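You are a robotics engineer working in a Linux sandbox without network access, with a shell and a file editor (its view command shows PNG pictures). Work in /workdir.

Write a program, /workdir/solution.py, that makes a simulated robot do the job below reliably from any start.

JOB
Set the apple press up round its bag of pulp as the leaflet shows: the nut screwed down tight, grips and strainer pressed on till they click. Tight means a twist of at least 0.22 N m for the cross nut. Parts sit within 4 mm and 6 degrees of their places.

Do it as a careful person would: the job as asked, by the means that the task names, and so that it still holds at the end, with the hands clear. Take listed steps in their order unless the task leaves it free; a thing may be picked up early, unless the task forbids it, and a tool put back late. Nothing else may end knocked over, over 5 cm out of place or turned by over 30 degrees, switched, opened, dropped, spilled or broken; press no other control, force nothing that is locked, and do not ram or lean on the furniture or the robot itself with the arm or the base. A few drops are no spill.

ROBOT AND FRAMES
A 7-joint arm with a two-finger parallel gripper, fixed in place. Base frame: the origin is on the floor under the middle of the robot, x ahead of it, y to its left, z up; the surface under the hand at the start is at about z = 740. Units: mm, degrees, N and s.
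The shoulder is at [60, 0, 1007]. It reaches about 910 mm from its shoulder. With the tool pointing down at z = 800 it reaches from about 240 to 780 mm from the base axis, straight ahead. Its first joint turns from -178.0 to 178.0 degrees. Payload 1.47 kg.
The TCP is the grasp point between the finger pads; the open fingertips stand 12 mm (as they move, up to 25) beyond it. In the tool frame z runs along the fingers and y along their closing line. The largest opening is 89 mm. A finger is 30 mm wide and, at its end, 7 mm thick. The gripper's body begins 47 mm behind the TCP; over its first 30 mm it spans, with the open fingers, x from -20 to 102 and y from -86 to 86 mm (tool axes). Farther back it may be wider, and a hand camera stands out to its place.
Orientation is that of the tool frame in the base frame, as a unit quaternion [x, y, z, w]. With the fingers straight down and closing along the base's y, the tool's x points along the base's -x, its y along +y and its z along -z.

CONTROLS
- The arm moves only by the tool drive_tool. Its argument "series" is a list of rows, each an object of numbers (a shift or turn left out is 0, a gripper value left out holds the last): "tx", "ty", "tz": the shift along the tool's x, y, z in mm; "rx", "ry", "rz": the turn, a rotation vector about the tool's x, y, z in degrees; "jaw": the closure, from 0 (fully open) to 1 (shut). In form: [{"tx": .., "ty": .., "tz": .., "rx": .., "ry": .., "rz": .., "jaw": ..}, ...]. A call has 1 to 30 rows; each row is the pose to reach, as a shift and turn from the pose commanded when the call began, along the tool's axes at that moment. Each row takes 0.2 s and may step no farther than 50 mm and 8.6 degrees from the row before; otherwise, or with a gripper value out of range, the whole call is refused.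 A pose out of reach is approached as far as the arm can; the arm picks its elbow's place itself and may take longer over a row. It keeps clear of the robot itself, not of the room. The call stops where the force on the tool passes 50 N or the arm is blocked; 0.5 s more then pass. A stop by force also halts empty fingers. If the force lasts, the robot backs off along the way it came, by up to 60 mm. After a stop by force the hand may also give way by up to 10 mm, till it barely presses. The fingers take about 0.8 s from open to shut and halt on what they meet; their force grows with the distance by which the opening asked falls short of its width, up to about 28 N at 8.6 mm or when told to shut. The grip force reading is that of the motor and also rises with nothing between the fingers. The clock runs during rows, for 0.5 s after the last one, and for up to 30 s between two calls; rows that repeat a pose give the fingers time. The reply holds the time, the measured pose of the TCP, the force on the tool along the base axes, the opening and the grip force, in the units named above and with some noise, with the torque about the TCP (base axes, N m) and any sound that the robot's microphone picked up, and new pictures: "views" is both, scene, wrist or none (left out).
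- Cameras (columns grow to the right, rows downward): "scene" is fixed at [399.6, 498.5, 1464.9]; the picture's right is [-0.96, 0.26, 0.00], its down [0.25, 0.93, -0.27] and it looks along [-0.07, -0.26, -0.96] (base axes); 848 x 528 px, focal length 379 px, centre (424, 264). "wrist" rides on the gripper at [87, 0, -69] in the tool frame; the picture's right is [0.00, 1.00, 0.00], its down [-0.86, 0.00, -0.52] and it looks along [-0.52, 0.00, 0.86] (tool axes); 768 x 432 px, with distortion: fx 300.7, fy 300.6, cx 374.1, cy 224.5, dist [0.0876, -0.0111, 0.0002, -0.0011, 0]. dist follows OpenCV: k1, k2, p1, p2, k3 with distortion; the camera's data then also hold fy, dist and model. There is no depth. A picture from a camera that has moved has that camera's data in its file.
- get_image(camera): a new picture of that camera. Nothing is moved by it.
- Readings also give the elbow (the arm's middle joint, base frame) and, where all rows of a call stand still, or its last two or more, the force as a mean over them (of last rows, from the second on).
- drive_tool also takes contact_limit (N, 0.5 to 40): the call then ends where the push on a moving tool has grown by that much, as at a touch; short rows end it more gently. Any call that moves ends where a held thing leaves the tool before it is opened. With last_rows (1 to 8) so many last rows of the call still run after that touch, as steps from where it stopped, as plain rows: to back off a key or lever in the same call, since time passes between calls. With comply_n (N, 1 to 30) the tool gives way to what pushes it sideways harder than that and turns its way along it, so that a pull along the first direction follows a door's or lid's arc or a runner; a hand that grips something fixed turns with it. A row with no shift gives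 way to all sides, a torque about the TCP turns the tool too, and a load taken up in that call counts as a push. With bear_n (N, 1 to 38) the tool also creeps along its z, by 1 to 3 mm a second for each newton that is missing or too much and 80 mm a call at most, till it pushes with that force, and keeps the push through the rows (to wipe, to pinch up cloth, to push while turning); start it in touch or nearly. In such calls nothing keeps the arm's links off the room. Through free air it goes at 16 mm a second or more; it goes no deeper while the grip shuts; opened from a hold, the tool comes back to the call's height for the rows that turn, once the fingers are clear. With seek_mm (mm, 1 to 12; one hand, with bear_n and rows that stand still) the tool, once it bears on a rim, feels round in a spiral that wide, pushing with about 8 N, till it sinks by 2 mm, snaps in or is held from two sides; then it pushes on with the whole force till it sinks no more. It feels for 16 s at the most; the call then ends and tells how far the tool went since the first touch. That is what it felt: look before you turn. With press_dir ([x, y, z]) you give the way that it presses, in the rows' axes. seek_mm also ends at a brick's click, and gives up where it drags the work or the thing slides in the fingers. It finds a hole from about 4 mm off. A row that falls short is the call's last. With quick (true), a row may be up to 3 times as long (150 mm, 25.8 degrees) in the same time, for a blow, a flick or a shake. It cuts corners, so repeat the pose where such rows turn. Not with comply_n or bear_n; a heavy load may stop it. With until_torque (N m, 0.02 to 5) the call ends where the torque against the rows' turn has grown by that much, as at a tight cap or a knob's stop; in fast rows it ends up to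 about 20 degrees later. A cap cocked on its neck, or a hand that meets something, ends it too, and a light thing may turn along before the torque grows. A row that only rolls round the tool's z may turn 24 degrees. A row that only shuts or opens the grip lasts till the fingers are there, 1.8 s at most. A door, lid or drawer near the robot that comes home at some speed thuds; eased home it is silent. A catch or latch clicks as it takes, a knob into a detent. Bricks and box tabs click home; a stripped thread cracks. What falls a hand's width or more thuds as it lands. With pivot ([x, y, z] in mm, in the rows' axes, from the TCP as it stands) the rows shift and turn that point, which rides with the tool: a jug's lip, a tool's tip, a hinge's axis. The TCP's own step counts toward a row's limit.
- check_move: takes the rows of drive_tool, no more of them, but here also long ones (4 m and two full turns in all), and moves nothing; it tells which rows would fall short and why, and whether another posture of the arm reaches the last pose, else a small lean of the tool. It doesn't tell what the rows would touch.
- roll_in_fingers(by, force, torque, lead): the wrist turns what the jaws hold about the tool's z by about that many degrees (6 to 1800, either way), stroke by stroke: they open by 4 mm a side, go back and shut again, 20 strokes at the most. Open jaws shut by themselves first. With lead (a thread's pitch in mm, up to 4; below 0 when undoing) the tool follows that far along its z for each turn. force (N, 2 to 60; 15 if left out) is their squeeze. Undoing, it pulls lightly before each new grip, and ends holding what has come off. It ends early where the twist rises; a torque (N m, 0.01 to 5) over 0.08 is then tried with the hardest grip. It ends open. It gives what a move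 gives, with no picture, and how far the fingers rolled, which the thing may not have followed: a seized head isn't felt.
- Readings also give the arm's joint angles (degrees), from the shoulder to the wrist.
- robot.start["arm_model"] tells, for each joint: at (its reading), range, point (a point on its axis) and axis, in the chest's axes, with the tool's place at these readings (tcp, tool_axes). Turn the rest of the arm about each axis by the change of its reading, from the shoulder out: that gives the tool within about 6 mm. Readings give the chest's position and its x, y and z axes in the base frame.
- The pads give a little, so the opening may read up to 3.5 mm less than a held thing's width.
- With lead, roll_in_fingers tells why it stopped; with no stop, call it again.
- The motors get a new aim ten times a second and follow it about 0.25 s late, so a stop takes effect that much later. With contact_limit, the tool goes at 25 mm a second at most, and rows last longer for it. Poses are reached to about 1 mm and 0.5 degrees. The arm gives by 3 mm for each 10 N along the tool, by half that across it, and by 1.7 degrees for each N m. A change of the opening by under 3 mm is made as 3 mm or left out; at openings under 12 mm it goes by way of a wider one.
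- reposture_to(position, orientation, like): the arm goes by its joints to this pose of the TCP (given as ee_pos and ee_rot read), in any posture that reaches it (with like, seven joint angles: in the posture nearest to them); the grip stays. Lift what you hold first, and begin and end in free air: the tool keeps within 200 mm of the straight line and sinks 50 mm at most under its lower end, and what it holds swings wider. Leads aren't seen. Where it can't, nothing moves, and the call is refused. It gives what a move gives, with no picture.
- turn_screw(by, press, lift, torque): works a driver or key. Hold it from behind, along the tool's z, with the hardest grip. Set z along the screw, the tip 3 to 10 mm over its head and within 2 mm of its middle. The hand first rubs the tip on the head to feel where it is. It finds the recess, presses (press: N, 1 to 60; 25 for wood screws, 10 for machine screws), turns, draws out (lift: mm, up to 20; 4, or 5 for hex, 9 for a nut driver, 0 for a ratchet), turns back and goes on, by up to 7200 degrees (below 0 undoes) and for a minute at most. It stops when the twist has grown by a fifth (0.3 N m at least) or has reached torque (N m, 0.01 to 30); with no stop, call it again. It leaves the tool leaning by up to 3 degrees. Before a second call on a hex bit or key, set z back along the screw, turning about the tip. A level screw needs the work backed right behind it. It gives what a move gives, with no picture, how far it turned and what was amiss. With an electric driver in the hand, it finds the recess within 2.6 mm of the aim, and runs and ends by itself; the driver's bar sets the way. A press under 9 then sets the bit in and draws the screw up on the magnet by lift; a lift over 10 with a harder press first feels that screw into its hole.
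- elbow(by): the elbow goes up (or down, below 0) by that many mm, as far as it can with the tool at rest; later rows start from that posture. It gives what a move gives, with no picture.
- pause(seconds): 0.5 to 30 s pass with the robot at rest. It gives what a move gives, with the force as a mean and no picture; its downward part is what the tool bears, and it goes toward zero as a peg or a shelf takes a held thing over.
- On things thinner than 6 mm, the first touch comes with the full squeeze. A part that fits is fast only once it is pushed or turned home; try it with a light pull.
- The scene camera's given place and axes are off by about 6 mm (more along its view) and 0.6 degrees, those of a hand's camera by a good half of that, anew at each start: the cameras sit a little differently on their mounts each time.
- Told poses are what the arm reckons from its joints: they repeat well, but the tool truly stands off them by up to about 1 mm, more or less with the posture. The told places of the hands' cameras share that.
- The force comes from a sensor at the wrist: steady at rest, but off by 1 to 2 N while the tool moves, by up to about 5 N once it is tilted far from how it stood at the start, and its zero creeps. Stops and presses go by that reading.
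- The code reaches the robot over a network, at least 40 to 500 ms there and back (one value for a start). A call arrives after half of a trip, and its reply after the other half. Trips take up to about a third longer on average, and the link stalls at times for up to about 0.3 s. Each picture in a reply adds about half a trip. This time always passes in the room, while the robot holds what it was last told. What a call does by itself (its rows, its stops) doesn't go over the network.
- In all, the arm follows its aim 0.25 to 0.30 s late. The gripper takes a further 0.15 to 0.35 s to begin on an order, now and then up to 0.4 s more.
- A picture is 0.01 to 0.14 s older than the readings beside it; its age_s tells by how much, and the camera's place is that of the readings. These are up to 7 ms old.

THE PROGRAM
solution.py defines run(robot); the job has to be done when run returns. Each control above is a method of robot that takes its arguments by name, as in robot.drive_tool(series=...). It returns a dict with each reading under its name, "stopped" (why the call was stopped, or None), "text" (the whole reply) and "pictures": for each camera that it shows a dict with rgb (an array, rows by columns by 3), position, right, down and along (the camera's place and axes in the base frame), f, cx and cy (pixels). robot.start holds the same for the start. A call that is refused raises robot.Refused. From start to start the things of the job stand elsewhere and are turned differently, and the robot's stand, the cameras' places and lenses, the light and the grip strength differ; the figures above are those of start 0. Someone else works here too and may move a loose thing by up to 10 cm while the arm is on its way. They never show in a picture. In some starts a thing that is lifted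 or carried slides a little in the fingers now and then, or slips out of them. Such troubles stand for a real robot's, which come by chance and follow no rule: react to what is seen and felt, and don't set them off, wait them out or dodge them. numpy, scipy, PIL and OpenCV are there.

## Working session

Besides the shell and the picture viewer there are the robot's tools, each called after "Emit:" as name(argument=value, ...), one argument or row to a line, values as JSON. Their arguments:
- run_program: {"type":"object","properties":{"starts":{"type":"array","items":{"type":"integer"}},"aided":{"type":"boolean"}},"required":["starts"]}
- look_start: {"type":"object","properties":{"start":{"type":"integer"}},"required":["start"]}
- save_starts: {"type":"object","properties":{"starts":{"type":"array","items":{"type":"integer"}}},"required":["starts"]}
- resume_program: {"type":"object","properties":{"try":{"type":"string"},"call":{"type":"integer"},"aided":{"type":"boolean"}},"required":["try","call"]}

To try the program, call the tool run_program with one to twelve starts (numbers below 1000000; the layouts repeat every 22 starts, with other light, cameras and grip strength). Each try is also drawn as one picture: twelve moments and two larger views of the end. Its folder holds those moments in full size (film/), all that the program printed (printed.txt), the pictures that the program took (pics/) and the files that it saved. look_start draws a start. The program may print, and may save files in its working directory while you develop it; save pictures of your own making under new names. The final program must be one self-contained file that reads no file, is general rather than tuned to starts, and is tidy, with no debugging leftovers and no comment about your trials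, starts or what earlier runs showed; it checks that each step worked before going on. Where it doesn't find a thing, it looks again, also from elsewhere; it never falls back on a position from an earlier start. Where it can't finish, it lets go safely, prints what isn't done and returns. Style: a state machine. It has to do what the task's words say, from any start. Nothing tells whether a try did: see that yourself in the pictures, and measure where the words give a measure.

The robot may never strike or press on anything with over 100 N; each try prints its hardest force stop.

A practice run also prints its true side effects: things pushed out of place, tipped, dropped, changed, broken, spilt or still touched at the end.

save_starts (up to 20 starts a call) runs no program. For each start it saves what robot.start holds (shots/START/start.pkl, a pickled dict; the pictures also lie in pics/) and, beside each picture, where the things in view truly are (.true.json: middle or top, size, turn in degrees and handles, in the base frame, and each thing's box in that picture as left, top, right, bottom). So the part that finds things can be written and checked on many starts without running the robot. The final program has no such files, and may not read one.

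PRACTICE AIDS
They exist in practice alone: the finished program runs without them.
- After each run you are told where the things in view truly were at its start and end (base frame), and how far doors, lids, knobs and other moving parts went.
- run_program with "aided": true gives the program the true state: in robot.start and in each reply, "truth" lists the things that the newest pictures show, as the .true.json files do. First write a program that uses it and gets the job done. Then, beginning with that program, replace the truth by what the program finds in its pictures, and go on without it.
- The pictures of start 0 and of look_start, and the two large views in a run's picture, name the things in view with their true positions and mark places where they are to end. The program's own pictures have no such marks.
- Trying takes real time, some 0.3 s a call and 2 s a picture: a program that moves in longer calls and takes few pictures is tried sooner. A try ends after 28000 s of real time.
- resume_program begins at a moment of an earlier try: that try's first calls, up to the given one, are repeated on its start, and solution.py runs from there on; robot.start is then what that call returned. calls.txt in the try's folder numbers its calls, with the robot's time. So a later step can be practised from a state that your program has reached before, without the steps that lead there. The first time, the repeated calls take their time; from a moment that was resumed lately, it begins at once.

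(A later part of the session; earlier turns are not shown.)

```bash
cd /workdir; cat src/g_steps.py src/h_job.py | tail -c +29001
```

```text
purpose == TOPPLE or self.doubtful or part.kind in HALVES and part.pose[2, 2] < 0.9:
            self.forget(part)
            return self.search
        part.pose = self.site.settled(part)
        return self.plan

    def inspect(self):
        """Checks that the part sits in its place, and goes on to fasten it or to the next step."""
        part, step, site = self.placed, self.step, self.site
        rating, picture = self.read_part(part)
        self.log("placed", rating, as_vector(inverse(self.frame @ step.seat_of(part, self.frame)) @ part.pose))
        if rating < 0.4:
            self.forget(part)
            raise Trouble("it isn't seen in its place")
        if not step.has(part, self.frame, self.fastened):
            self.placed, self.fastened = None, False
            return self.plan
        if part.kind == "pin":
            self.check_pin(part, picture)
        if step.proud and not self.fastened:
            return self.spin if part.kind == "nut" else self.press_home
        part.seat = step.seat_of(part, self.frame)
        if not step.proud:
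            x, y, _ = apply(inverse(site.press.pose), part.centre) - apply(part.seat, part.shape.middle)
            yaw = bearing((inverse(site.press.pose @ part.seat) @ part.pose)[:2, 0])
            part.pose = site.press.pose @ shift(x, y) @ part.seat @ about(part.shape.middle, turn(z=yaw))
            site.refresh([part], picture, self.drift)
        site.loose.remove(part)
        site.fitted.append(part)
        self.steps.pop(0)
        self.move, self.placed, self.tries, self.shunned, self.fastened = None, None, 0, [], False
        if part.kind == "nut":
            self.tight_at = bearing(part.pose[:2, 0])
        if part.kind == "grip": self.log("nut back", wrap(bearing(site.assembly[NUT].pose[:2, 0]) - self.tight_at))
        if part.kind == "grip" and wrap(bearing(site.assembly[NUT].pose[:2, 0]) - self.tight_at) > 5:
            return self.spin
        return self.plan

    def check_pin(self, pin, picture):
        """Checks from all round that a pin is in line with the lugs: seen from one side, it might hang beside them."""
        site, pictures, parts = self.site, [picture, *self.views_of(pin.centre, 330)], [pin, *self.site.fitted[:2]]
        poses = [best_fit(part.kind, part.pose, pictures, site.things(part), LOOSE)[1].pose for part in parts]
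        necks = [apply(inverse(half) @ poses[0], 85 * UP) for half in poses[1:]]
        self.log("necks", *[np.array([x, abs(y) - PIN_Y]) for x, y, _ in necks])
        if max(np.hypot(x, abs(y) - PIN_Y) for x, y, _ in necks) > 6:
            for part, pose in zip(parts, poses):
                part.pose = pose
            self.shaken = True
            raise Trouble("it isn't through the lugs")

    def crank(self, angle):
        """The tool's pose that has the shut fingertips beside the nut's hub, in this direction from it."""
        point = apply(self.drift @ self.site.press.pose, (NUT_Z + 10) * UP) + CRANK * turn(z=angle)[:3, 0]
        return shift(*point) @ tool_down(bearing(self.site.press.centre - self.arm.kinematics.shoulder) + 180) @ shift(z=-fingertip(0))

    def twist(self, idle):
        """The tool's twist on the nut in N m, from how its readings differ from the idle ones."""
        arm = self.arm
        lever = (arm.pose - self.drift @ self.site.press.pose)[:3, 3] / 1000
        return arm.torque[2] - idle[1][2] + np.cross(lever, arm.force - idle[0])[2]

    def spin(self):
        """Pushes the nut round by its bar with the shut fingers, slowly as it gets stiff, till it is tight."""
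        arm, nut = self.arm, self.placed or self.site.assembly[NUT]
        angle = first = bearing(nut.pose[:2, 0]) + 90
        self.travel(shift(z=50) @ self.crank(angle), 0)
        if not arm.move(self.crank(angle), 5, contact_limit=4):
            raise Trouble("the fingers met something on the way down")
        arm.rest()
        idle, wary = (arm.force, arm.torque), 0
        while self.twist(idle) < TIGHT:
            if first - angle > 10 * 360:
                raise Trouble("the thread doesn't take it")
            if wary > 0 or self.twist(idle) > 0.12:
                angle, wary = angle - 3, wary - 1
                arm.drive([self.crank(angle)] * 3)
            else:
                stopped = not arm.drive([self.crank(angle - 10 * k) for k in range(1, 16)], contact_limit=5)
                angle += wrap(bearing((arm.aim - self.drift @ self.site.press.pose)[:2, 3]) - angle)
                wary = 6 * stopped
            self.log('spin', first - angle, self.twist(idle), arm.force - idle[0], bool(arm.stopped))
        arm.drive([self.crank(angle + back) for back in (5, 10, 15, 20, 25)])
        self.rise(50)
        arm.set_opening(60)
        if self.placed:
            self.fastened = True
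            return self.inspect
        self.site.refresh([nut], arm.look(), self.drift)
        self.tight_at = bearing(nut.pose[:2, 0])
        return self.plan

    def press_home(self):
        """Presses on the part with the shut fingers, harder step by step, till it clicks."""
        arm, part = self.arm, self.placed
        tool = self.planner.pressing(apply(part.pose, part.shape.high[2] * UP), (0, -8, 8))
        if tool is None:
            raise Trouble("the fingers can't get at it")
        self.travel(shift(z=35) @ tool, 0)
        self.read_press(arm.look(), part)
        tool = self.drift @ tool
        arm.settle(shift(z=6) @ tool)
        idle = arm.force
        if arm.move(shift(z=-5) @ tool, 1.2, contact_limit=4) or arm.pose[2, 3] - tool[2, 3] > 4:
            raise Trouble("the fingers didn't come down on it")
        self.log("touch", (arm.pose - tool)[:3, 3], arm.force)
        while "snap" not in arm.heard and arm.force[2] - idle[2] < FIRMEST:
            sideways = 0.2 * (arm.force - idle)[:2]
            if not arm.drive([shift(*sideways, -2) @ arm.aim] * 2) or length((arm.pose - tool)[:3, 3]) > 7:
                raise Trouble("the fingers slid off it")
        self.log("pushed", (arm.aim - tool)[:3, 3], (arm.pose - tool)[:3, 3], arm.force, arm.heard)
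        self.rise(70)
        arm.set_opening(50)
        self.fastened = True
        return self.inspect

    def recover(self):
        """Gets the hand empty and clear."""
        arm, trail = self.arm, self.trail
        self.tries, self.trail = self.tries + 1, []
        if self.tries > self.TRIES:
            return self.give_up
        if self.site is None:
            return self.survey
        arm.rest(1.0)
        if self.move:
            self.shunned.append(self.move.tool)
        if self.held:
            self.shaken |= bool(length((arm.pose @ self.hold - self.site.press.pose)[:2, 3]) < 220)
        if self.held and self.has_hold():
            arm.follow([shift(z=max(0, pose[2, 3] - arm.aim[2, 3])) @ arm.aim for pose in trail[-1:]] + trail[::-1])
            return self.put_back if self.doubtful else self.set_aside
        if self.held:
            self.held.pose = arm.pose @ self.hold
        if self.move and not self.placed:
            self.forget(self.move.part)
            arm.set_opening(max(arm.opening + 8, self.move.width + 8))
        self.held = None
        self.rise(50)
        return self.search

    def set_aside(self):
        """Finds a place to put the held part down: where it came from, else a free spot."""
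        move, part, planner = self.move, self.held, self.planner
        back = [[shift(z=z) @ move.origin @ turn(z=yaw) for z in (50, 0)] for yaw in self.step.turns if move.origin[2, 2] > 0.99]
        choices = [back] if move.purpose == FIT and length((move.origin - self.site.press.pose)[:2, 3]) > 160 else []
        choices += [planner.to_free_spots(part, [rest]) for rest in RESTS[part.kind][:2]]
        choices += [planner.to_free_spots(part, [grounded(part.shape, -(self.grasped_at @ self.hold)[2, :3])])]
        for routes in filter(None, choices):
            route = planner.best_route(part, self.hold, move.width, routes)
            if route:
                move.route, move.purpose, move.tool = route, SHIFT, inverse(self.hold)
                self.drift, self.doubtful = np.eye(4), True
                return self.carry
        return self.put_back

    def put_back(self):
        """Sets the held part down by feel where it was picked; how it then lies has to be seen."""
        self.skim(shift(z=50) @ self.grasped_at)
        self.arm.move(self.grasped_at, 4, contact_limit=4)
        self.move.purpose, self.drift = TOPPLE, np.eye(4)
        return self.release

    def search(self):
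        """Looks closely for what is missing: round where the trouble was, then where there is a hint of it.
        After a fall near the press, the last parts that were laid on it have to be inspected again."""
        site, visited = self.site, []
        spots = [part.centre for part in [*self.lost, self.placed] if part][:1]
        self.move, self.placed, self.drift = None, None, np.eye(4)
        while len(visited) < 4 and (spots or site.missing(self.step.kind)):
            visited.append(spots.pop(0) if spots else self.hint(visited))
            spots += self.look_round(visited[-1])
            spots = [spot for spot in spots if all(length((spot - old)[:2]) > 100 for old in visited)]
        for _ in range(2 * self.shaken):
            if site.fitted and not LEAFLET[len(site.fitted) - 1].proud:
                site.loose.append(site.fitted.pop())
        self.steps, self.lost, self.shaken = LEAFLET[len(site.fitted):], [], False
        self.log("searched", [(k, site.missing(k)) for k in STOCK if site.missing(k)])
        return self.plan

    def hint(self, visited):
        """The likeliest spot for the missing part, by pictures of the whole bench, that hasn't been visited."""
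        site = self.site
        found = site.hunt(self.step.kind, self.sweep(15 * ((self.tries + len(visited)) % 3 - 1)))
        self.log("hint", *[f"{thing.centre.round()} {thing.note.round(2)}" for _, thing in found[:3]])
        spots = [thing.centre for rating, thing in found if rating > Site.LIKELY] + [site.press.centre] + [thing.centre for _, thing in found]
        return next((spot for spot in spots if all(length((spot - old)[:2]) > 100 for old in visited)), site.press.centre)

    def look_round(self, spot):
        """Takes in the missing parts that close pictures show round a spot.  Gives the spots of those too far to be sure of."""
        site, further = self.site, []
        over_press = bool(length((spot - site.press.centre)[:2]) < 110)
        spot = np.r_[spot[:2], site.top - 30 if over_press else site.bench_z + 20]
        pictures = self.views_of(spot, 330)
        self.forget(*site.review(pictures, spot, 0.35))
        for kind in [kind for kind in STOCK for _ in range(site.missing(kind)) if pictures]:
            guesses = [part.pose for part in self.lost if part.kind == kind] + self.step.seats(self.frame) * (over_press and kind == self.step.kind)
            found = site.hunt(kind, pictures, spot, guesses)
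            self.log("hunt", kind, spot, *[f"{thing.centre.round()} {thing.pose[2, :3].round(2)} {thing.note.round(2)}" for _, thing in found[:2]])
            if found and found[0][0] > Site.LIKELY:
                part = found[0][1]
                if length((part.centre - spot)[:2]) > 170:
                    further.append(part.centre)
                else:
                    site.loose.append(part)
        return further

    def give_up(self):
        """Puts what the hand holds back where it was picked, lets go and goes up."""
        arm = self.arm
        try:
            if self.held and self.has_hold():
                self.put_back()
            arm.set_opening(arm.opening + 10)
            self.rise(80)
        except Exception as trouble:
            print(f"The hand couldn't be cleared: {trouble}")
        print("Not done:", ", ".join(step.kind for step in self.steps))

    def finish(self):
        self.arm.follow(self.arm.ascent(self.arm.aim, BENCH_Z + 440, self.is_clear), MAX_OPENING)
        print("The press is set up.")


def run(robot):
    Job(robot).run()
```

```bash
cd /workdir; cat tmp/t3.py; cat lg; ls runs | tail -20; grep -n "stopped" runs/035_start115/printed.txt | head -20; grep -n -i "force\b.*stop\|stopped" runs/035_start115/log.txt | head -20
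```

```text
from base import *
r='035_start115'
s=state(r,1020) if 0 else __import__('base')._U(open(f'{rundir(r)}/st1020r.pkl','rb')).load()
site=s['d']['site'];m=s['d']['move'];P=site.press.pose
print(as_vector(P),site.low,site.high)
print('aim',s['aim'].round(2)); print('aim in press',apply(inverse(P),s['aim'][:3,3]))
t=m.part.pose@m.pick;print(t.round(2), [ (p[:3,3]-m.origin[:3,3]).round() for p in m.route][-1])
K=Kinematics(load(115%22)) if os.path.exists(f'/workdir/shots/{115%22}') else None
print(K.solve(s['aim']))
#!/bin/sh
# lg RUN FROM TO : log lines between two call numbers
awk -v a=$2 -v b=$3 '/^[a-z_]+ #/{n=substr($2,2)+0; if(n>=a&&n<=b) printf "\n%s %s:", $1, $2; next} n>=a&&n<=b{sub(/^ +/,""); gsub(/; the commanded.*/,""); printf " | %s", $0}' runs/$1/log.txt | grep -v ':$' | cut -c1-${4:-700}
034_start104
034_start105
034_start106
034_start107
034_start108
034_start109
034_start110
034_start111
034_start112
034_start113
035_start114
035_start115
035_start116
035_start117
035_start118
035_start119
035_start120
035_start121
035_start122
035_start123
12:strainer: the arm was stopped on its way
13:strainer: the arm was stopped on its way
14:strainer: the arm was stopped on its way
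15:strainer: the arm was stopped on its way
16:strainer: the arm was stopped on its way
17:strainer: the arm was stopped on its way
18:strainer: the arm was stopped on its way
19:strainer: the arm was stopped on its way
553:      STOP drive_tool: stopped in row 26: the held thing left the tool; the commanded pose is now the measured one
894:      STOP drive_tool: stopped in row 2: the force on the tool passed its limit at 68 N (the readings are from after the stop); the commanded pose is now the measured one
895:   TROUBLE the arm was stopped on its way
897:      STOP pause: the force on the tool passed its limit at 50 N (the readings are from after the stop); the commanded pose is now the measured one
909:      STOP drive_tool: stopped in row 2: the force on the tool passed its limit at 62 N (the readings are from after the stop); the commanded pose is now the measured one
910:   TROUBLE the arm was stopped on its way
923:      STOP reposture_to: the force on the tool passed its limit at 50 N (the readings are from after the stop); the commanded pose is now the measured one
924:   TROUBLE the arm was stopped on its way
937:      STOP drive_tool: stopped in row 2: the force on the tool passed its limit at 69 N (the readings are from after the stop); the commanded pose is now the measured one
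938:   TROUBLE the arm was stopped on its way
942:      STOP reposture_to: the force on the tool passed its limit at 66 N (the readings are from after the stop); the commanded pose is now the measured one
943:   TROUBLE the arm was stopped on its way
957:      STOP drive_tool: stopped in row 2: the force on the tool passed its limit at 58 N (the readings are from after the stop); the commanded pose is now the measured one
958:   TROUBLE the arm was stopped on its way
971:      STOP drive_tool: stopped in row 2: the force on the tool passed its limit at 53 N (the readings are from after the stop); the commanded pose is now the measured one
972:   TROUBLE the arm was stopped on its way
985:      STOP drive_tool: stopped in row 3: the force on the tool passed its limit at 50 N (the readings are from after the stop); the commanded pose is now the measured one
986:   TROUBLE the arm was stopped on its way
```

```bash
cd /workdir; cat src/b_parts.py | head -c 14000
```

```text
# ---------------------------------------------------------------- the press and its parts
# A part's origin lies in its underside as assembled.  The press's origin is on the bench
# under the spindle, with the spout toward -x.

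UP = np.array([0.0, 0.0, 1.0])
TRAY_Z, BAG_Z, SPINDLE_Z, SLAT = 70.0, 150.0, 282.0, 16.3
CRIB, PIN_Y, PEG_X, HUB_RADIUS, OUTLET_X, DISH_X = 38.0, 100.0, 58.0, 15.0, -138.7, -164.0


def ring(radius, z, centre=(0.0, 0.0), normal=UP):
    return level(arc(radius, centre=centre), z), normal


def press_shape():
    tray, rim = (TRAY_Z - 6, TRAY_Z), (TRAY_Z - 6, TRAY_Z + 12)
    solids = [(prism(arc(116.7), *tray), WHITE),
              (prism(arc(68), TRAY_Z, BAG_Z - 2), CLOTH),
              (box((-162, -110), (-25, 25), tray), WHITE),
              (box((-162, -159), (-25, 25), rim), WHITE),
              (box((-112.7, -108.7), (-33.7, 33.7), (0, 6)), DARK)]
    solids += [(sector(114, 117, a, a + 10.6, *rim), WHITE) for a in np.arange(32) * 10.5 - 168]
    marks = [ring(6.8, TRAY_Z, (OUTLET_X, 0))]
    for side, colour in ((1, GREEN), (-1, RED)):
        solids += [(box((-162, -113), (22 * side, 25 * side), rim), WHITE),
                   (box((-200, -110), (29.7 * side, 33.7 * side), (0, 6)), DARK),
                   (prism(arc(8.5, centre=(0, PIN_Y * side)), TRAY_Z, TRAY_Z + 20), WHITE)]
        marks.append(ring(5.2, TRAY_Z + 20, (0, PIN_Y * side)))
        solids += [(sector(89.4, 100.2, a, a + 10, TRAY_Z - 1, TRAY_Z + 0.4) * [side, side, 1], colour)
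                   for a in range(-60, 60, 10)]
    return Shape(solids, marks, step=5)


def feet_shape():
    return Shape([(apply(turn(z=a), corners), DARK) for a in (45, 135, 225, 315)
                  for corners in (box((112, 152), (-13, 13), (0, 10)), box((90, 128), (-8, 8), (5, 64)))], step=8)


def basket_shape(colour, lug_top):
    solids = [(sector(76.7, 84, SLAT * k - 6.6, SLAT * k + 6.6, 0, 105), WOOD) for k in range(-5, 6)]
    solids.append((box((71, 80), (-5.8, 5.8), (82, 105)), WOOD))
    solids += [(sector(84, 86, a, a + 11, low, low + 21), colour)
               for a in range(-88, 88, 11) for low in (15.5, 65.5)]
    marks = []
    for side in (1, -1):
        web = np.array([[4, 85.5], [22, 82.5], [6.8, 104.2], [4, 100]]) * [1, side]
        solids += [(lathe((8, lug_top - 10), (8, lug_top), centre=(0, PIN_Y * side)), colour),
                   (prism(web, lug_top - 10, lug_top), colour)]
        marks.append(ring(5.0, lug_top, (0, PIN_Y * side)))
    return Shape(solids, marks, step=4)


def notched_bar(reach, low, high, underneath):
    """The solids and marks of a bar along x with two bevelled notches on top, and maybe underneath."""
    bevel, depth, half = 1.2, 4.0, (-11, 11)
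    inner, outer, foot = CRIB - 11.5, CRIB + 11.5, low + bevel * underneath
    solids = [box((-reach, reach), half, (low + depth * underneath, high - depth))]
    solids += [np.r_[box((a, b), half, (foot, high - bevel)), box((a + bevel, b - bevel), half, (low, high))]
               for a, b in ((-reach, -outer), (-inner, inner), (outer, reach))]
    marks = []
    for side, (x, out) in itertools.product((1, -1), ((reach, 1), (outer, -1), (inner, 1))):
        base = (x + 0.05 * out, (foot if x == reach else high - depth) + 0.05, (out, 0, 0.5 * (x < reach)))
        for at, z, normal in ((x - bevel * out, high, UP), (x, high - bevel, (out, 0, 0.4)), base):
            marks.append((box((side * at,), half, (z,)), unit(np.multiply(normal, (side, 1, 1)))))
    return [(corners, WOOD) for corners in solids], marks


def half_plate_shape():
    batten, (solids, marks) = shift(CRIB) @ turn(z=90), notched_bar(55, 13.55, 36, False)
    solids = [(apply(batten, corners), WOOD) for corners, _ in solids] + [(box((7.3, 69.1), (-9, 9), (0, 13.6)), WOOD)]
    solids += [(prism(np.r_[arc(74.4, 6.0, 89.3), [[0.9, 7.8]]] * [1, side], 0, 13.6), WOOD) for side in (1, -1)]
    return Shape(solids, [(apply(batten, line), batten[:3, :3] @ normal) for line, normal in marks])


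def nut_shape():
    bar = np.r_[box((-68.6, 68.6), (-7.6, 7.6), (9.5, 17.8)), box((-68.6, 68.6), (-6.2, 6.2), (8.1, 19.2))]
    solids, marks = [(lathe((HUB_RADIUS, 0), (HUB_RADIUS, 24)), DARK), (bar, DARK)], [ring(6.6, 24), ring(6.6, 0, normal=-UP)]
    for centre in ((-PEG_X, 0), (PEG_X, 0)):
        solids.append((lathe((4.9, 18), (4.9, 37.8), (3.7, 39.8), centre=centre), STEEL))
        marks.append(ring(3.7, 39.9, centre))
    return Shape(solids, marks, step=2)


def dish_shape():
    angles = np.radians([90 * corner + a for corner in range(4) for a in (0.1, 30, 60, 89.9)])
    outward = np.c_[np.cos(angles), np.sin(angles)]
    profile = ((7.5, 0), (9.5, 2), (9.5, 42.9), (8.4, 44), (7.9, 44), (6.7, 42.8), (6.7, 3))
    ribs = np.stack([level(np.sign(outward) * [40.5, 18.5] + radius * outward, z) for radius, z in profile], 1)
    walls = [np.r_[one, other] for one, other in zip(ribs, np.roll(ribs, 1, 0))]
    return Shape([(corners, BLUE) for corners in (prism(ribs[:, 0, :2], 0, 3), *walls)])


FEET = feet_shape()
RACK_HOLES, RACK_SEATS = (-55.0, 0.0, 55.0), {"pin": 4.0, "strainer": 31.0}
SHAPES = {
    "green half": basket_shape(GREEN, 76.0),
    "red half": basket_shape(RED, 86.8),
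    "pin": Shape([(lathe((1, 0), (3.1, 7), (3.1, 80)), STEEL), (lathe((7.9, 79), (7.9, 97)), YELLOW),
                  (lathe((9.4, 96), (9.4, 100.5), (8, 102)), YELLOW)], step=2),
    "half plate": half_plate_shape(),
    "block": Shape(*notched_bar(60, 0, 24, True)),
    "thrust plate": Shape([(lathe((52, 0), (52, 7.8)), RED), (lathe((16.8, 7), (16.8, 26)), RED)],
                          [ring(7, 26), ring(7, 0, normal=-UP)]),
    "nut": nut_shape(),
    "grip": Shape([(lathe((12, 0), (12, 36), (10.5, 41), (6, 44)), YELLOW)], [ring(5.2, 0, normal=-UP)], step=2),
    "dish": dish_shape(),
    "strainer": Shape([(lathe((6.6, 0), (6.6, 13)), STEEL), (lathe((13.8, 12), (13.8, 36.5), (8, 41)), STEEL)], step=2),
    "rack": Shape([(box((-80, 80), (-18, 18), (0, 43)), WOOD)]),
    "press": press_shape(),
    "spindle": Shape([(lathe((5.8, BAG_Z - 3), (5.8, SPINDLE_Z - 2), (4, SPINDLE_Z)), STEEL)], step=2),
}


def grounded(shape, down):
    """The pose in which a shape touches a level at z = 0 with this direction of it down."""
    pose = np.eye(4)
    pose[:3, :3] = Rotation.align_vectors([-UP], [down])[0].as_matrix()
    return shift(*-apply(pose, shape.middle)[:2], -apply(pose, shape.corners)[:, 2].min()) @ pose


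def resting(shape, down):
    """The pose into which a shape rolls on a level at z = 0, if it is let go with this direction down."""
    down, hull = unit(np.array(down, float)), shape.hull
    for _ in range(250):
        lever = shape.corners[(shape.corners @ down).argmax()] - shape.balance
        down = unit(down - 0.01 * unit(lever - (lever @ down) * down))
    return grounded(shape, hull[(hull[:, :3] @ down).argmax(), :3])


# The sides on which a part may lie, the likely ones first.
HALVES = ("green half", "red half")
BASKET_SIDES = [-UP, (1, 0, 0), (-1, 0, -0.1), (-1, 0, 0.5), UP]
SIDES = {"green half": BASKET_SIDES, "red half": BASKET_SIDES, "half plate": [-UP, (1, 0, 1), (-1, 0, 1), UP, (-1, 0, 0.1)],
         "block": [-UP, (1, 0, 0), (0, 1, 0)], "thrust plate": [-UP, UP], "nut": [-UP, (0, 1, 0), UP],
         "grip": [-UP, (1, 0, 0), UP], "dish": [-UP, (1, 0, 0), (0, 1, 0), UP], "pin": [(1, 0, 0)], "strainer": [(1, 0, 0), UP]}
USUAL_SIDES = {"nut": 2, "grip": 2, "pin": 0, "strainer": 0}
RESTS = {kind: [resting(SHAPES[kind], side) for side in sides] for kind, sides in SIDES.items()}
RESTS.update({kind: [np.eye(4)] for kind in ("rack", "press")})


class Thing:
    """A thing of the job and where it is; it unpacks as (shape, pose).  Once it is part of
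    the assembly, its seat is where it is meant to be in the press's frame."""

    def __init__(self, kind, pose):
        self.kind, self.shape, self.pose, self.seat = kind, SHAPES[kind], pose, np.eye(4)

    def __iter__(self):
        return iter((self.shape, self.pose))

    @property
    def centre(self):
        return apply(self.pose, self.shape.middle)

    @property
    def heights(self):
        return apply(self.pose, self.shape.corners)[:, 2]


# ---------------------------------------------------------------- the hand

MAX_OPENING = 89.0


def fingertip(opening):
    """How far the fingertips stand beyond the TCP."""
    return float(np.interp(opening, [0, 18, 27, 40, 54, 71, 89], [23.9, 24.8, 24.8, 23.9, 21.9, 18.1, 12]))


HAND = Shape([(np.r_[box((-20, 30), (-48, 48), (-47,)), box((-25, 31), (-52, 52), (-75, -100)),
                     box((-38, 38), (-50, 50), (-135, -160))], WHITE),
              (box((-39, 39), (-54, 39), (-160, -205)), WHITE),
              (box((-59, -24), (-26, 26), (-82, -124)), DARK),
              (apply(shift(93, 0, -79) @ turn(y=-31), box((-15, 15), (-15, 15), (-14, 8))), DARK),
              (np.r_[box((36, 44), (-7, 7), (-120, -132)), box((80, 92), (-7, 7), (-82, -92))], DARK)], step=8)
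# An open finger's outline as the hand camera sees it: lines with y counted from the pad, and the way out across each.
FINGER_OUTLINE = [((-14.2, 0, -22), (-14.2, 0, 5), (-1.5, 0, 0)), ((-9, 0, 11), (9, 0, 11), (0, -1, 0)),
                  ((14, 3.3, 12.3), (14, 6.3, 12.3), (0.9, 0, 0.5)), ((15, 7.8, 9), (15, 7.8, -3), (0, 1, 0)),
                  ((14, 9.55, -8), (14, 9.6, -24), (0, 1, 0))]
FINGER_SHAPES = {}


def finger_shape(opening):
    opening = int(round(opening))
    if opening not in FINGER_SHAPES:
        gap, tip, solids = opening / 2, fingertip(opening), []
        for side in (1, -1):
            def span(near, far):
                return side * (gap + near), side * (gap + far)
            solids += [(box((-15, 15), span(0, 7), (tip, tip - 38)), DARK),
                       (np.r_[box((-9, 9), span(6, 11), (tip - 6, tip - 30)),
                              box((-12, 12), span(6, 19), (tip - 36, tip - 50))], DARK),
                       (np.r_[box((-15, 15), span(2, 24), (tip - 42, tip - 50)),
                              box((-15, 15), span(-8, 47 - 0.05 * opening), (tip - 68, tip - 84))], DARK)]
        FINGER_SHAPES[opening] = Shape(solids, step=4)
    return FINGER_SHAPES[opening]
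```

```bash
cd /workdir; sed -n 880,1030p runs/035_start115/log.txt | cut -c1-260; cat runs/035_start115/calls.txt | sed -n 1005,1060p | cut -c1-220
```

```text
      look 993
      look 997
      look 1001
   hunt strainer [449.1 432.4 758.9] [260. 533. 752.] [-0.97 -0.02 -0.22] [ 6.62  0.45 92.34  0.16 -4.1   0.  ] [265. 534. 753.] [-1.  0.  0.] [ 5.34  0.42 88.13  0.12  0.03  0.02]
      look 1005
      look 1009
      look 1013
      look 1017
   hunt strainer [260.3 533.2 758.9] [274. 527. 760.] [-0.15 -0.43 -0.89] [ 85.45   0.61 333.3    0.5   -1.2    0.  ] [274. 528. 760.] [-0.04 -0.47 -0.88] [ 70.74   0.57 311.55   0.51  -0.73   0.  ]
   searched []
   ADOPT strainer [273.7 526.6 759.6] up [-0.15 -0.43 -0.89] tilt 153 TRUE [274.0, 527.0, 761.0] tilt 149 z [733.0, 788.0]
plan #1017 t2418 w3893
   plan strainer drag it 0 [273.7 526.6 759.6] [-1.7 -6.3 0.0] [0.44 0.89]
approach #1017 t2418 w3965
      STOP drive_tool: stopped in row 2: the force on the tool passed its limit at 68 N (the readings are from after the stop); the commanded pose is now the measured one
   TROUBLE the arm was stopped on its way
recover #1020 t2452 w3998
      STOP pause: the force on the tool passed its limit at 50 N (the readings are from after the stop); the commanded pose is now the measured one
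search #1023 t2457 w4003
      look 1026
      look 1030
      look 1034
      look 1038
   hunt strainer [273.7 526.6 758.9] [274. 527. 760.] [-0.16 -0.41 -0.9 ] [ 96.16   0.63 344.06   0.51  -0.96   0.  ] [274. 527. 760.] [-0.01 -0.44 -0.9 ] [ 94.36   0.62 340.18   0.51  -0.95   0.  ]
   searched []
   ADOPT strainer [273.9 527.0 759.9] up [-0.16 -0.41 -0.90] tilt 154 TRUE [274.0, 527.0, 761.0] tilt 149 z [733.0, 788.0]
plan #1038 t2486 w4106
   plan strainer drag it 0 [273.9 527.0 759.9] [-1.7 -6.3 -0.0] [0.44 0.90]
approach #1038 t2486 w4168
      STOP drive_tool: stopped in row 2: the force on the tool passed its limit at 62 N (the readings are from after the stop); the commanded pose is now the measured one
   TROUBLE the arm was stopped on its way
recover #1041 t2521 w4201
search #1044 t2526 w4206
      look 1047
      look 1051
      look 1055
      look 1059
   hunt strainer [273.9 527.0 758.9] [274. 527. 759.] [-0.27 -0.36 -0.89] [ 94.79   0.63 343.13   0.5   -1.42   0.  ] [274. 527. 759.] [-0.37 -0.27 -0.89] [ 94.46   0.63 343.13   0.5   -1.4    0.  ]
   searched []
   ADOPT strainer [273.6 527.2 759.4] up [-0.27 -0.36 -0.89] tilt 153 TRUE [274.0, 527.0, 761.0] tilt 149 z [733.0, 788.0]
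plan #1059 t2554 w4278
   plan strainer drag it 0 [273.6 527.2 759.4] [-3.3 -5.7 0.0] [0.45 0.89]
approach #1059 t2554 w4312
      STOP reposture_to: the force on the tool passed its limit at 50 N (the readings are from after the stop); the commanded pose is now the measured one
   TROUBLE the arm was stopped on its way
recover #1061 t2588 w4344
search #1064 t2592 w4348
      look 1067
      look 1071
      look 1075
      look 1079
   hunt strainer [273.6 527.2 758.9] [274. 527. 760.] [-0.04 -0.45 -0.89] [ 90.52   0.61 333.72   0.53  -0.78   0.  ] [274. 527. 760.] [-0.01 -0.45 -0.89] [ 89.29   0.61 333.79   0.52  -0.7    0.  ]
   searched []
   ADOPT strainer [273.8 527.1 760.1] up [-0.04 -0.45 -0.89] tilt 153 TRUE [274.0, 527.0, 761.0] tilt 149 z [733.0, 788.0]
plan #1079 t2621 w4408
   plan strainer drag it 0 [273.8 527.1 760.1] [-0.0 -6.5 -0.0] [0.45 0.89]
approach #1079 t2621 w4485
      STOP drive_tool: stopped in row 2: the force on the tool passed its limit at 69 N (the readings are from after the stop); the commanded pose is now the measured one
   TROUBLE the arm was stopped on its way
recover #1082 t2656 w4517
      drive_tool.out of reach, approached as far as the arm can: row 5 (row 5: the arm is stretched; short by 7.0 mm and 0.0 degrees)
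search #1085 t2662 w4522
      STOP reposture_to: the force on the tool passed its limit at 66 N (the readings are from after the stop); the commanded pose is now the measured one
   TROUBLE the arm was stopped on its way
recover #1086 t2663 w4523
      drive_tool.out of reach, approached as far as the arm can: row 2 (row 2: the arm is stretched; short by 7.0 mm and 0.0 degrees)
search #1088 t2665 w4526
      look 1091
      look 1095
      look 1099
      look 1103
   hunt strainer [273.8 527.1 758.9] [274. 527. 760.] [-0.04 -0.45 -0.89] [ 91.89   0.62 337.78   0.51  -1.21   0.  ] [274. 527. 760.] [-0.04 -0.45 -0.89] [ 91.56   0.62 338.39   0.51  -1.2    0.  ]
   searched []
   ADOPT strainer [273.8 527.1 759.6] up [-0.04 -0.45 -0.89] tilt 153 TRUE [274.0, 527.0, 761.0] tilt 149 z [733.0, 788.0]
plan #1103 t2694 w4588
   plan strainer drag it 0 [273.8 527.1 759.6] [0.0 -6.5 -0.0] [0.44 0.89]
approach #1103 t2694 w4616
      STOP drive_tool: stopped in row 2: the force on the tool passed its limit at 58 N (the readings are from after the stop); the commanded pose is now the measured one
   TROUBLE the arm was stopped on its way
recover #1106 t2729 w4647
search #1109 t2734 w4652
      look 1112
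      look 1116
      look 1120
      look 1124
   hunt strainer [273.8 527.1 758.9] [274. 527. 760.] [-0.05 -0.44 -0.9 ] [ 90.7    0.62 340.22   0.49  -1.27   0.  ] [274. 527. 760.] [-0.17 -0.41 -0.9 ] [ 84.47   0.61 333.43   0.48  -1.27   0.  ]
   searched []
   ADOPT strainer [273.7 527.1 759.6] up [-0.05 -0.44 -0.90] tilt 154 TRUE [274.0, 527.0, 761.0] tilt 149 z [733.0, 788.0]
plan #1124 t2763 w4708
   plan strainer drag it 0 [273.7 527.1 759.6] [0.0 -6.5 0.0] [0.44 0.90]
approach #1124 t2763 w4735
      STOP drive_tool: stopped in row 2: the force on the tool passed its limit at 53 N (the readings are from after the stop); the commanded pose is now the measured one
   TROUBLE the arm was stopped on its way
recover #1127 t2798 w4767
search #1130 t2803 w4773
      look 1133
      look 1137
      look 1141
      look 1145
   hunt strainer [273.7 527.1 758.9] [274. 527. 760.] [-0.05 -0.45 -0.89] [ 85.71   0.61 331.47   0.51  -1.17   0.  ] [273. 527. 759.] [-0.1  -0.41 -0.91] [ 77.93   0.59 323.01   0.49  -1.79   0.  ]
   searched []
   ADOPT strainer [273.8 527.0 759.7] up [-0.05 -0.45 -0.89] tilt 153 TRUE [274.0, 527.0, 761.0] tilt 149 z [733.0, 788.0]
plan #1145 t2832 w4821
   plan strainer drag it 0 [273.8 527.0 759.7] [0.0 -6.5 -0.0] [0.44 0.89]
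approach #1145 t2832 w4851
      STOP drive_tool: stopped in row 3: the force on the tool passed its limit at 50 N (the readings are from after the stop); the commanded pose is now the measured one
   TROUBLE the arm was stopped on its way
recover #1148 t2867 w4884
give_up #1148 t2867 w4884
1005 2399.0 s reposture_to
1006 2400.8 s drive_tool
1007 2401.5 s drive_tool
1008 2403.7 s drive_tool
1009 2407.3 s reposture_to
1010 2409.3 s drive_tool
1011 2410.1 s drive_tool
1012 2412.1 s drive_tool
1013 2414.8 s reposture_to
1014 2416.7 s drive_tool
1015 2417.5 s drive_tool
1016 2449.3 s drive_tool
1017 2451.5 s reposture_to
1018 2452.4 s drive_tool
1019 2453.2 s pause
1020 2454.3 s drive_tool
1021 2456.6 s drive_tool
1022 2459.2 s reposture_to
1023 2460.9 s drive_tool
1024 2461.7 s drive_tool
1025 2463.6 s drive_tool
1026 2467.2 s reposture_to
1027 2469.0 s drive_tool
1028 2469.8 s drive_tool
1029 2471.8 s drive_tool
1030 2475.5 s reposture_to
1031 2477.5 s drive_tool
1032 2478.3 s drive_tool
1033 2480.3 s drive_tool
1034 2482.9 s reposture_to
1035 2484.9 s drive_tool
1036 2485.7 s drive_tool
1037 2517.5 s drive_tool
1038 2519.8 s reposture_to
1039 2520.8 s drive_tool
1040 2522.3 s pause
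1041 2524.4 s drive_tool
1042 2526.0 s drive_tool
1043 2528.0 s reposture_to
1044 2529.8 s drive_tool
1045 2530.5 s drive_tool
1046 2532.4 s drive_tool
1047 2536.0 s reposture_to
1048 2537.8 s drive_tool
1049 2538.6 s drive_tool
1050 2540.5 s drive_tool
1051 2544.2 s reposture_to
1052 2546.1 s drive_tool
1053 2546.9 s drive_tool
1054 2548.9 s drive_tool
1055 2551.5 s reposture_to
1056 2553.5 s drive_tool
1057 2554.3 s drive_tool
1058 2586.1 s drive_tool
1059 2588.1 s reposture_to
1060 2589.7 s pause
```

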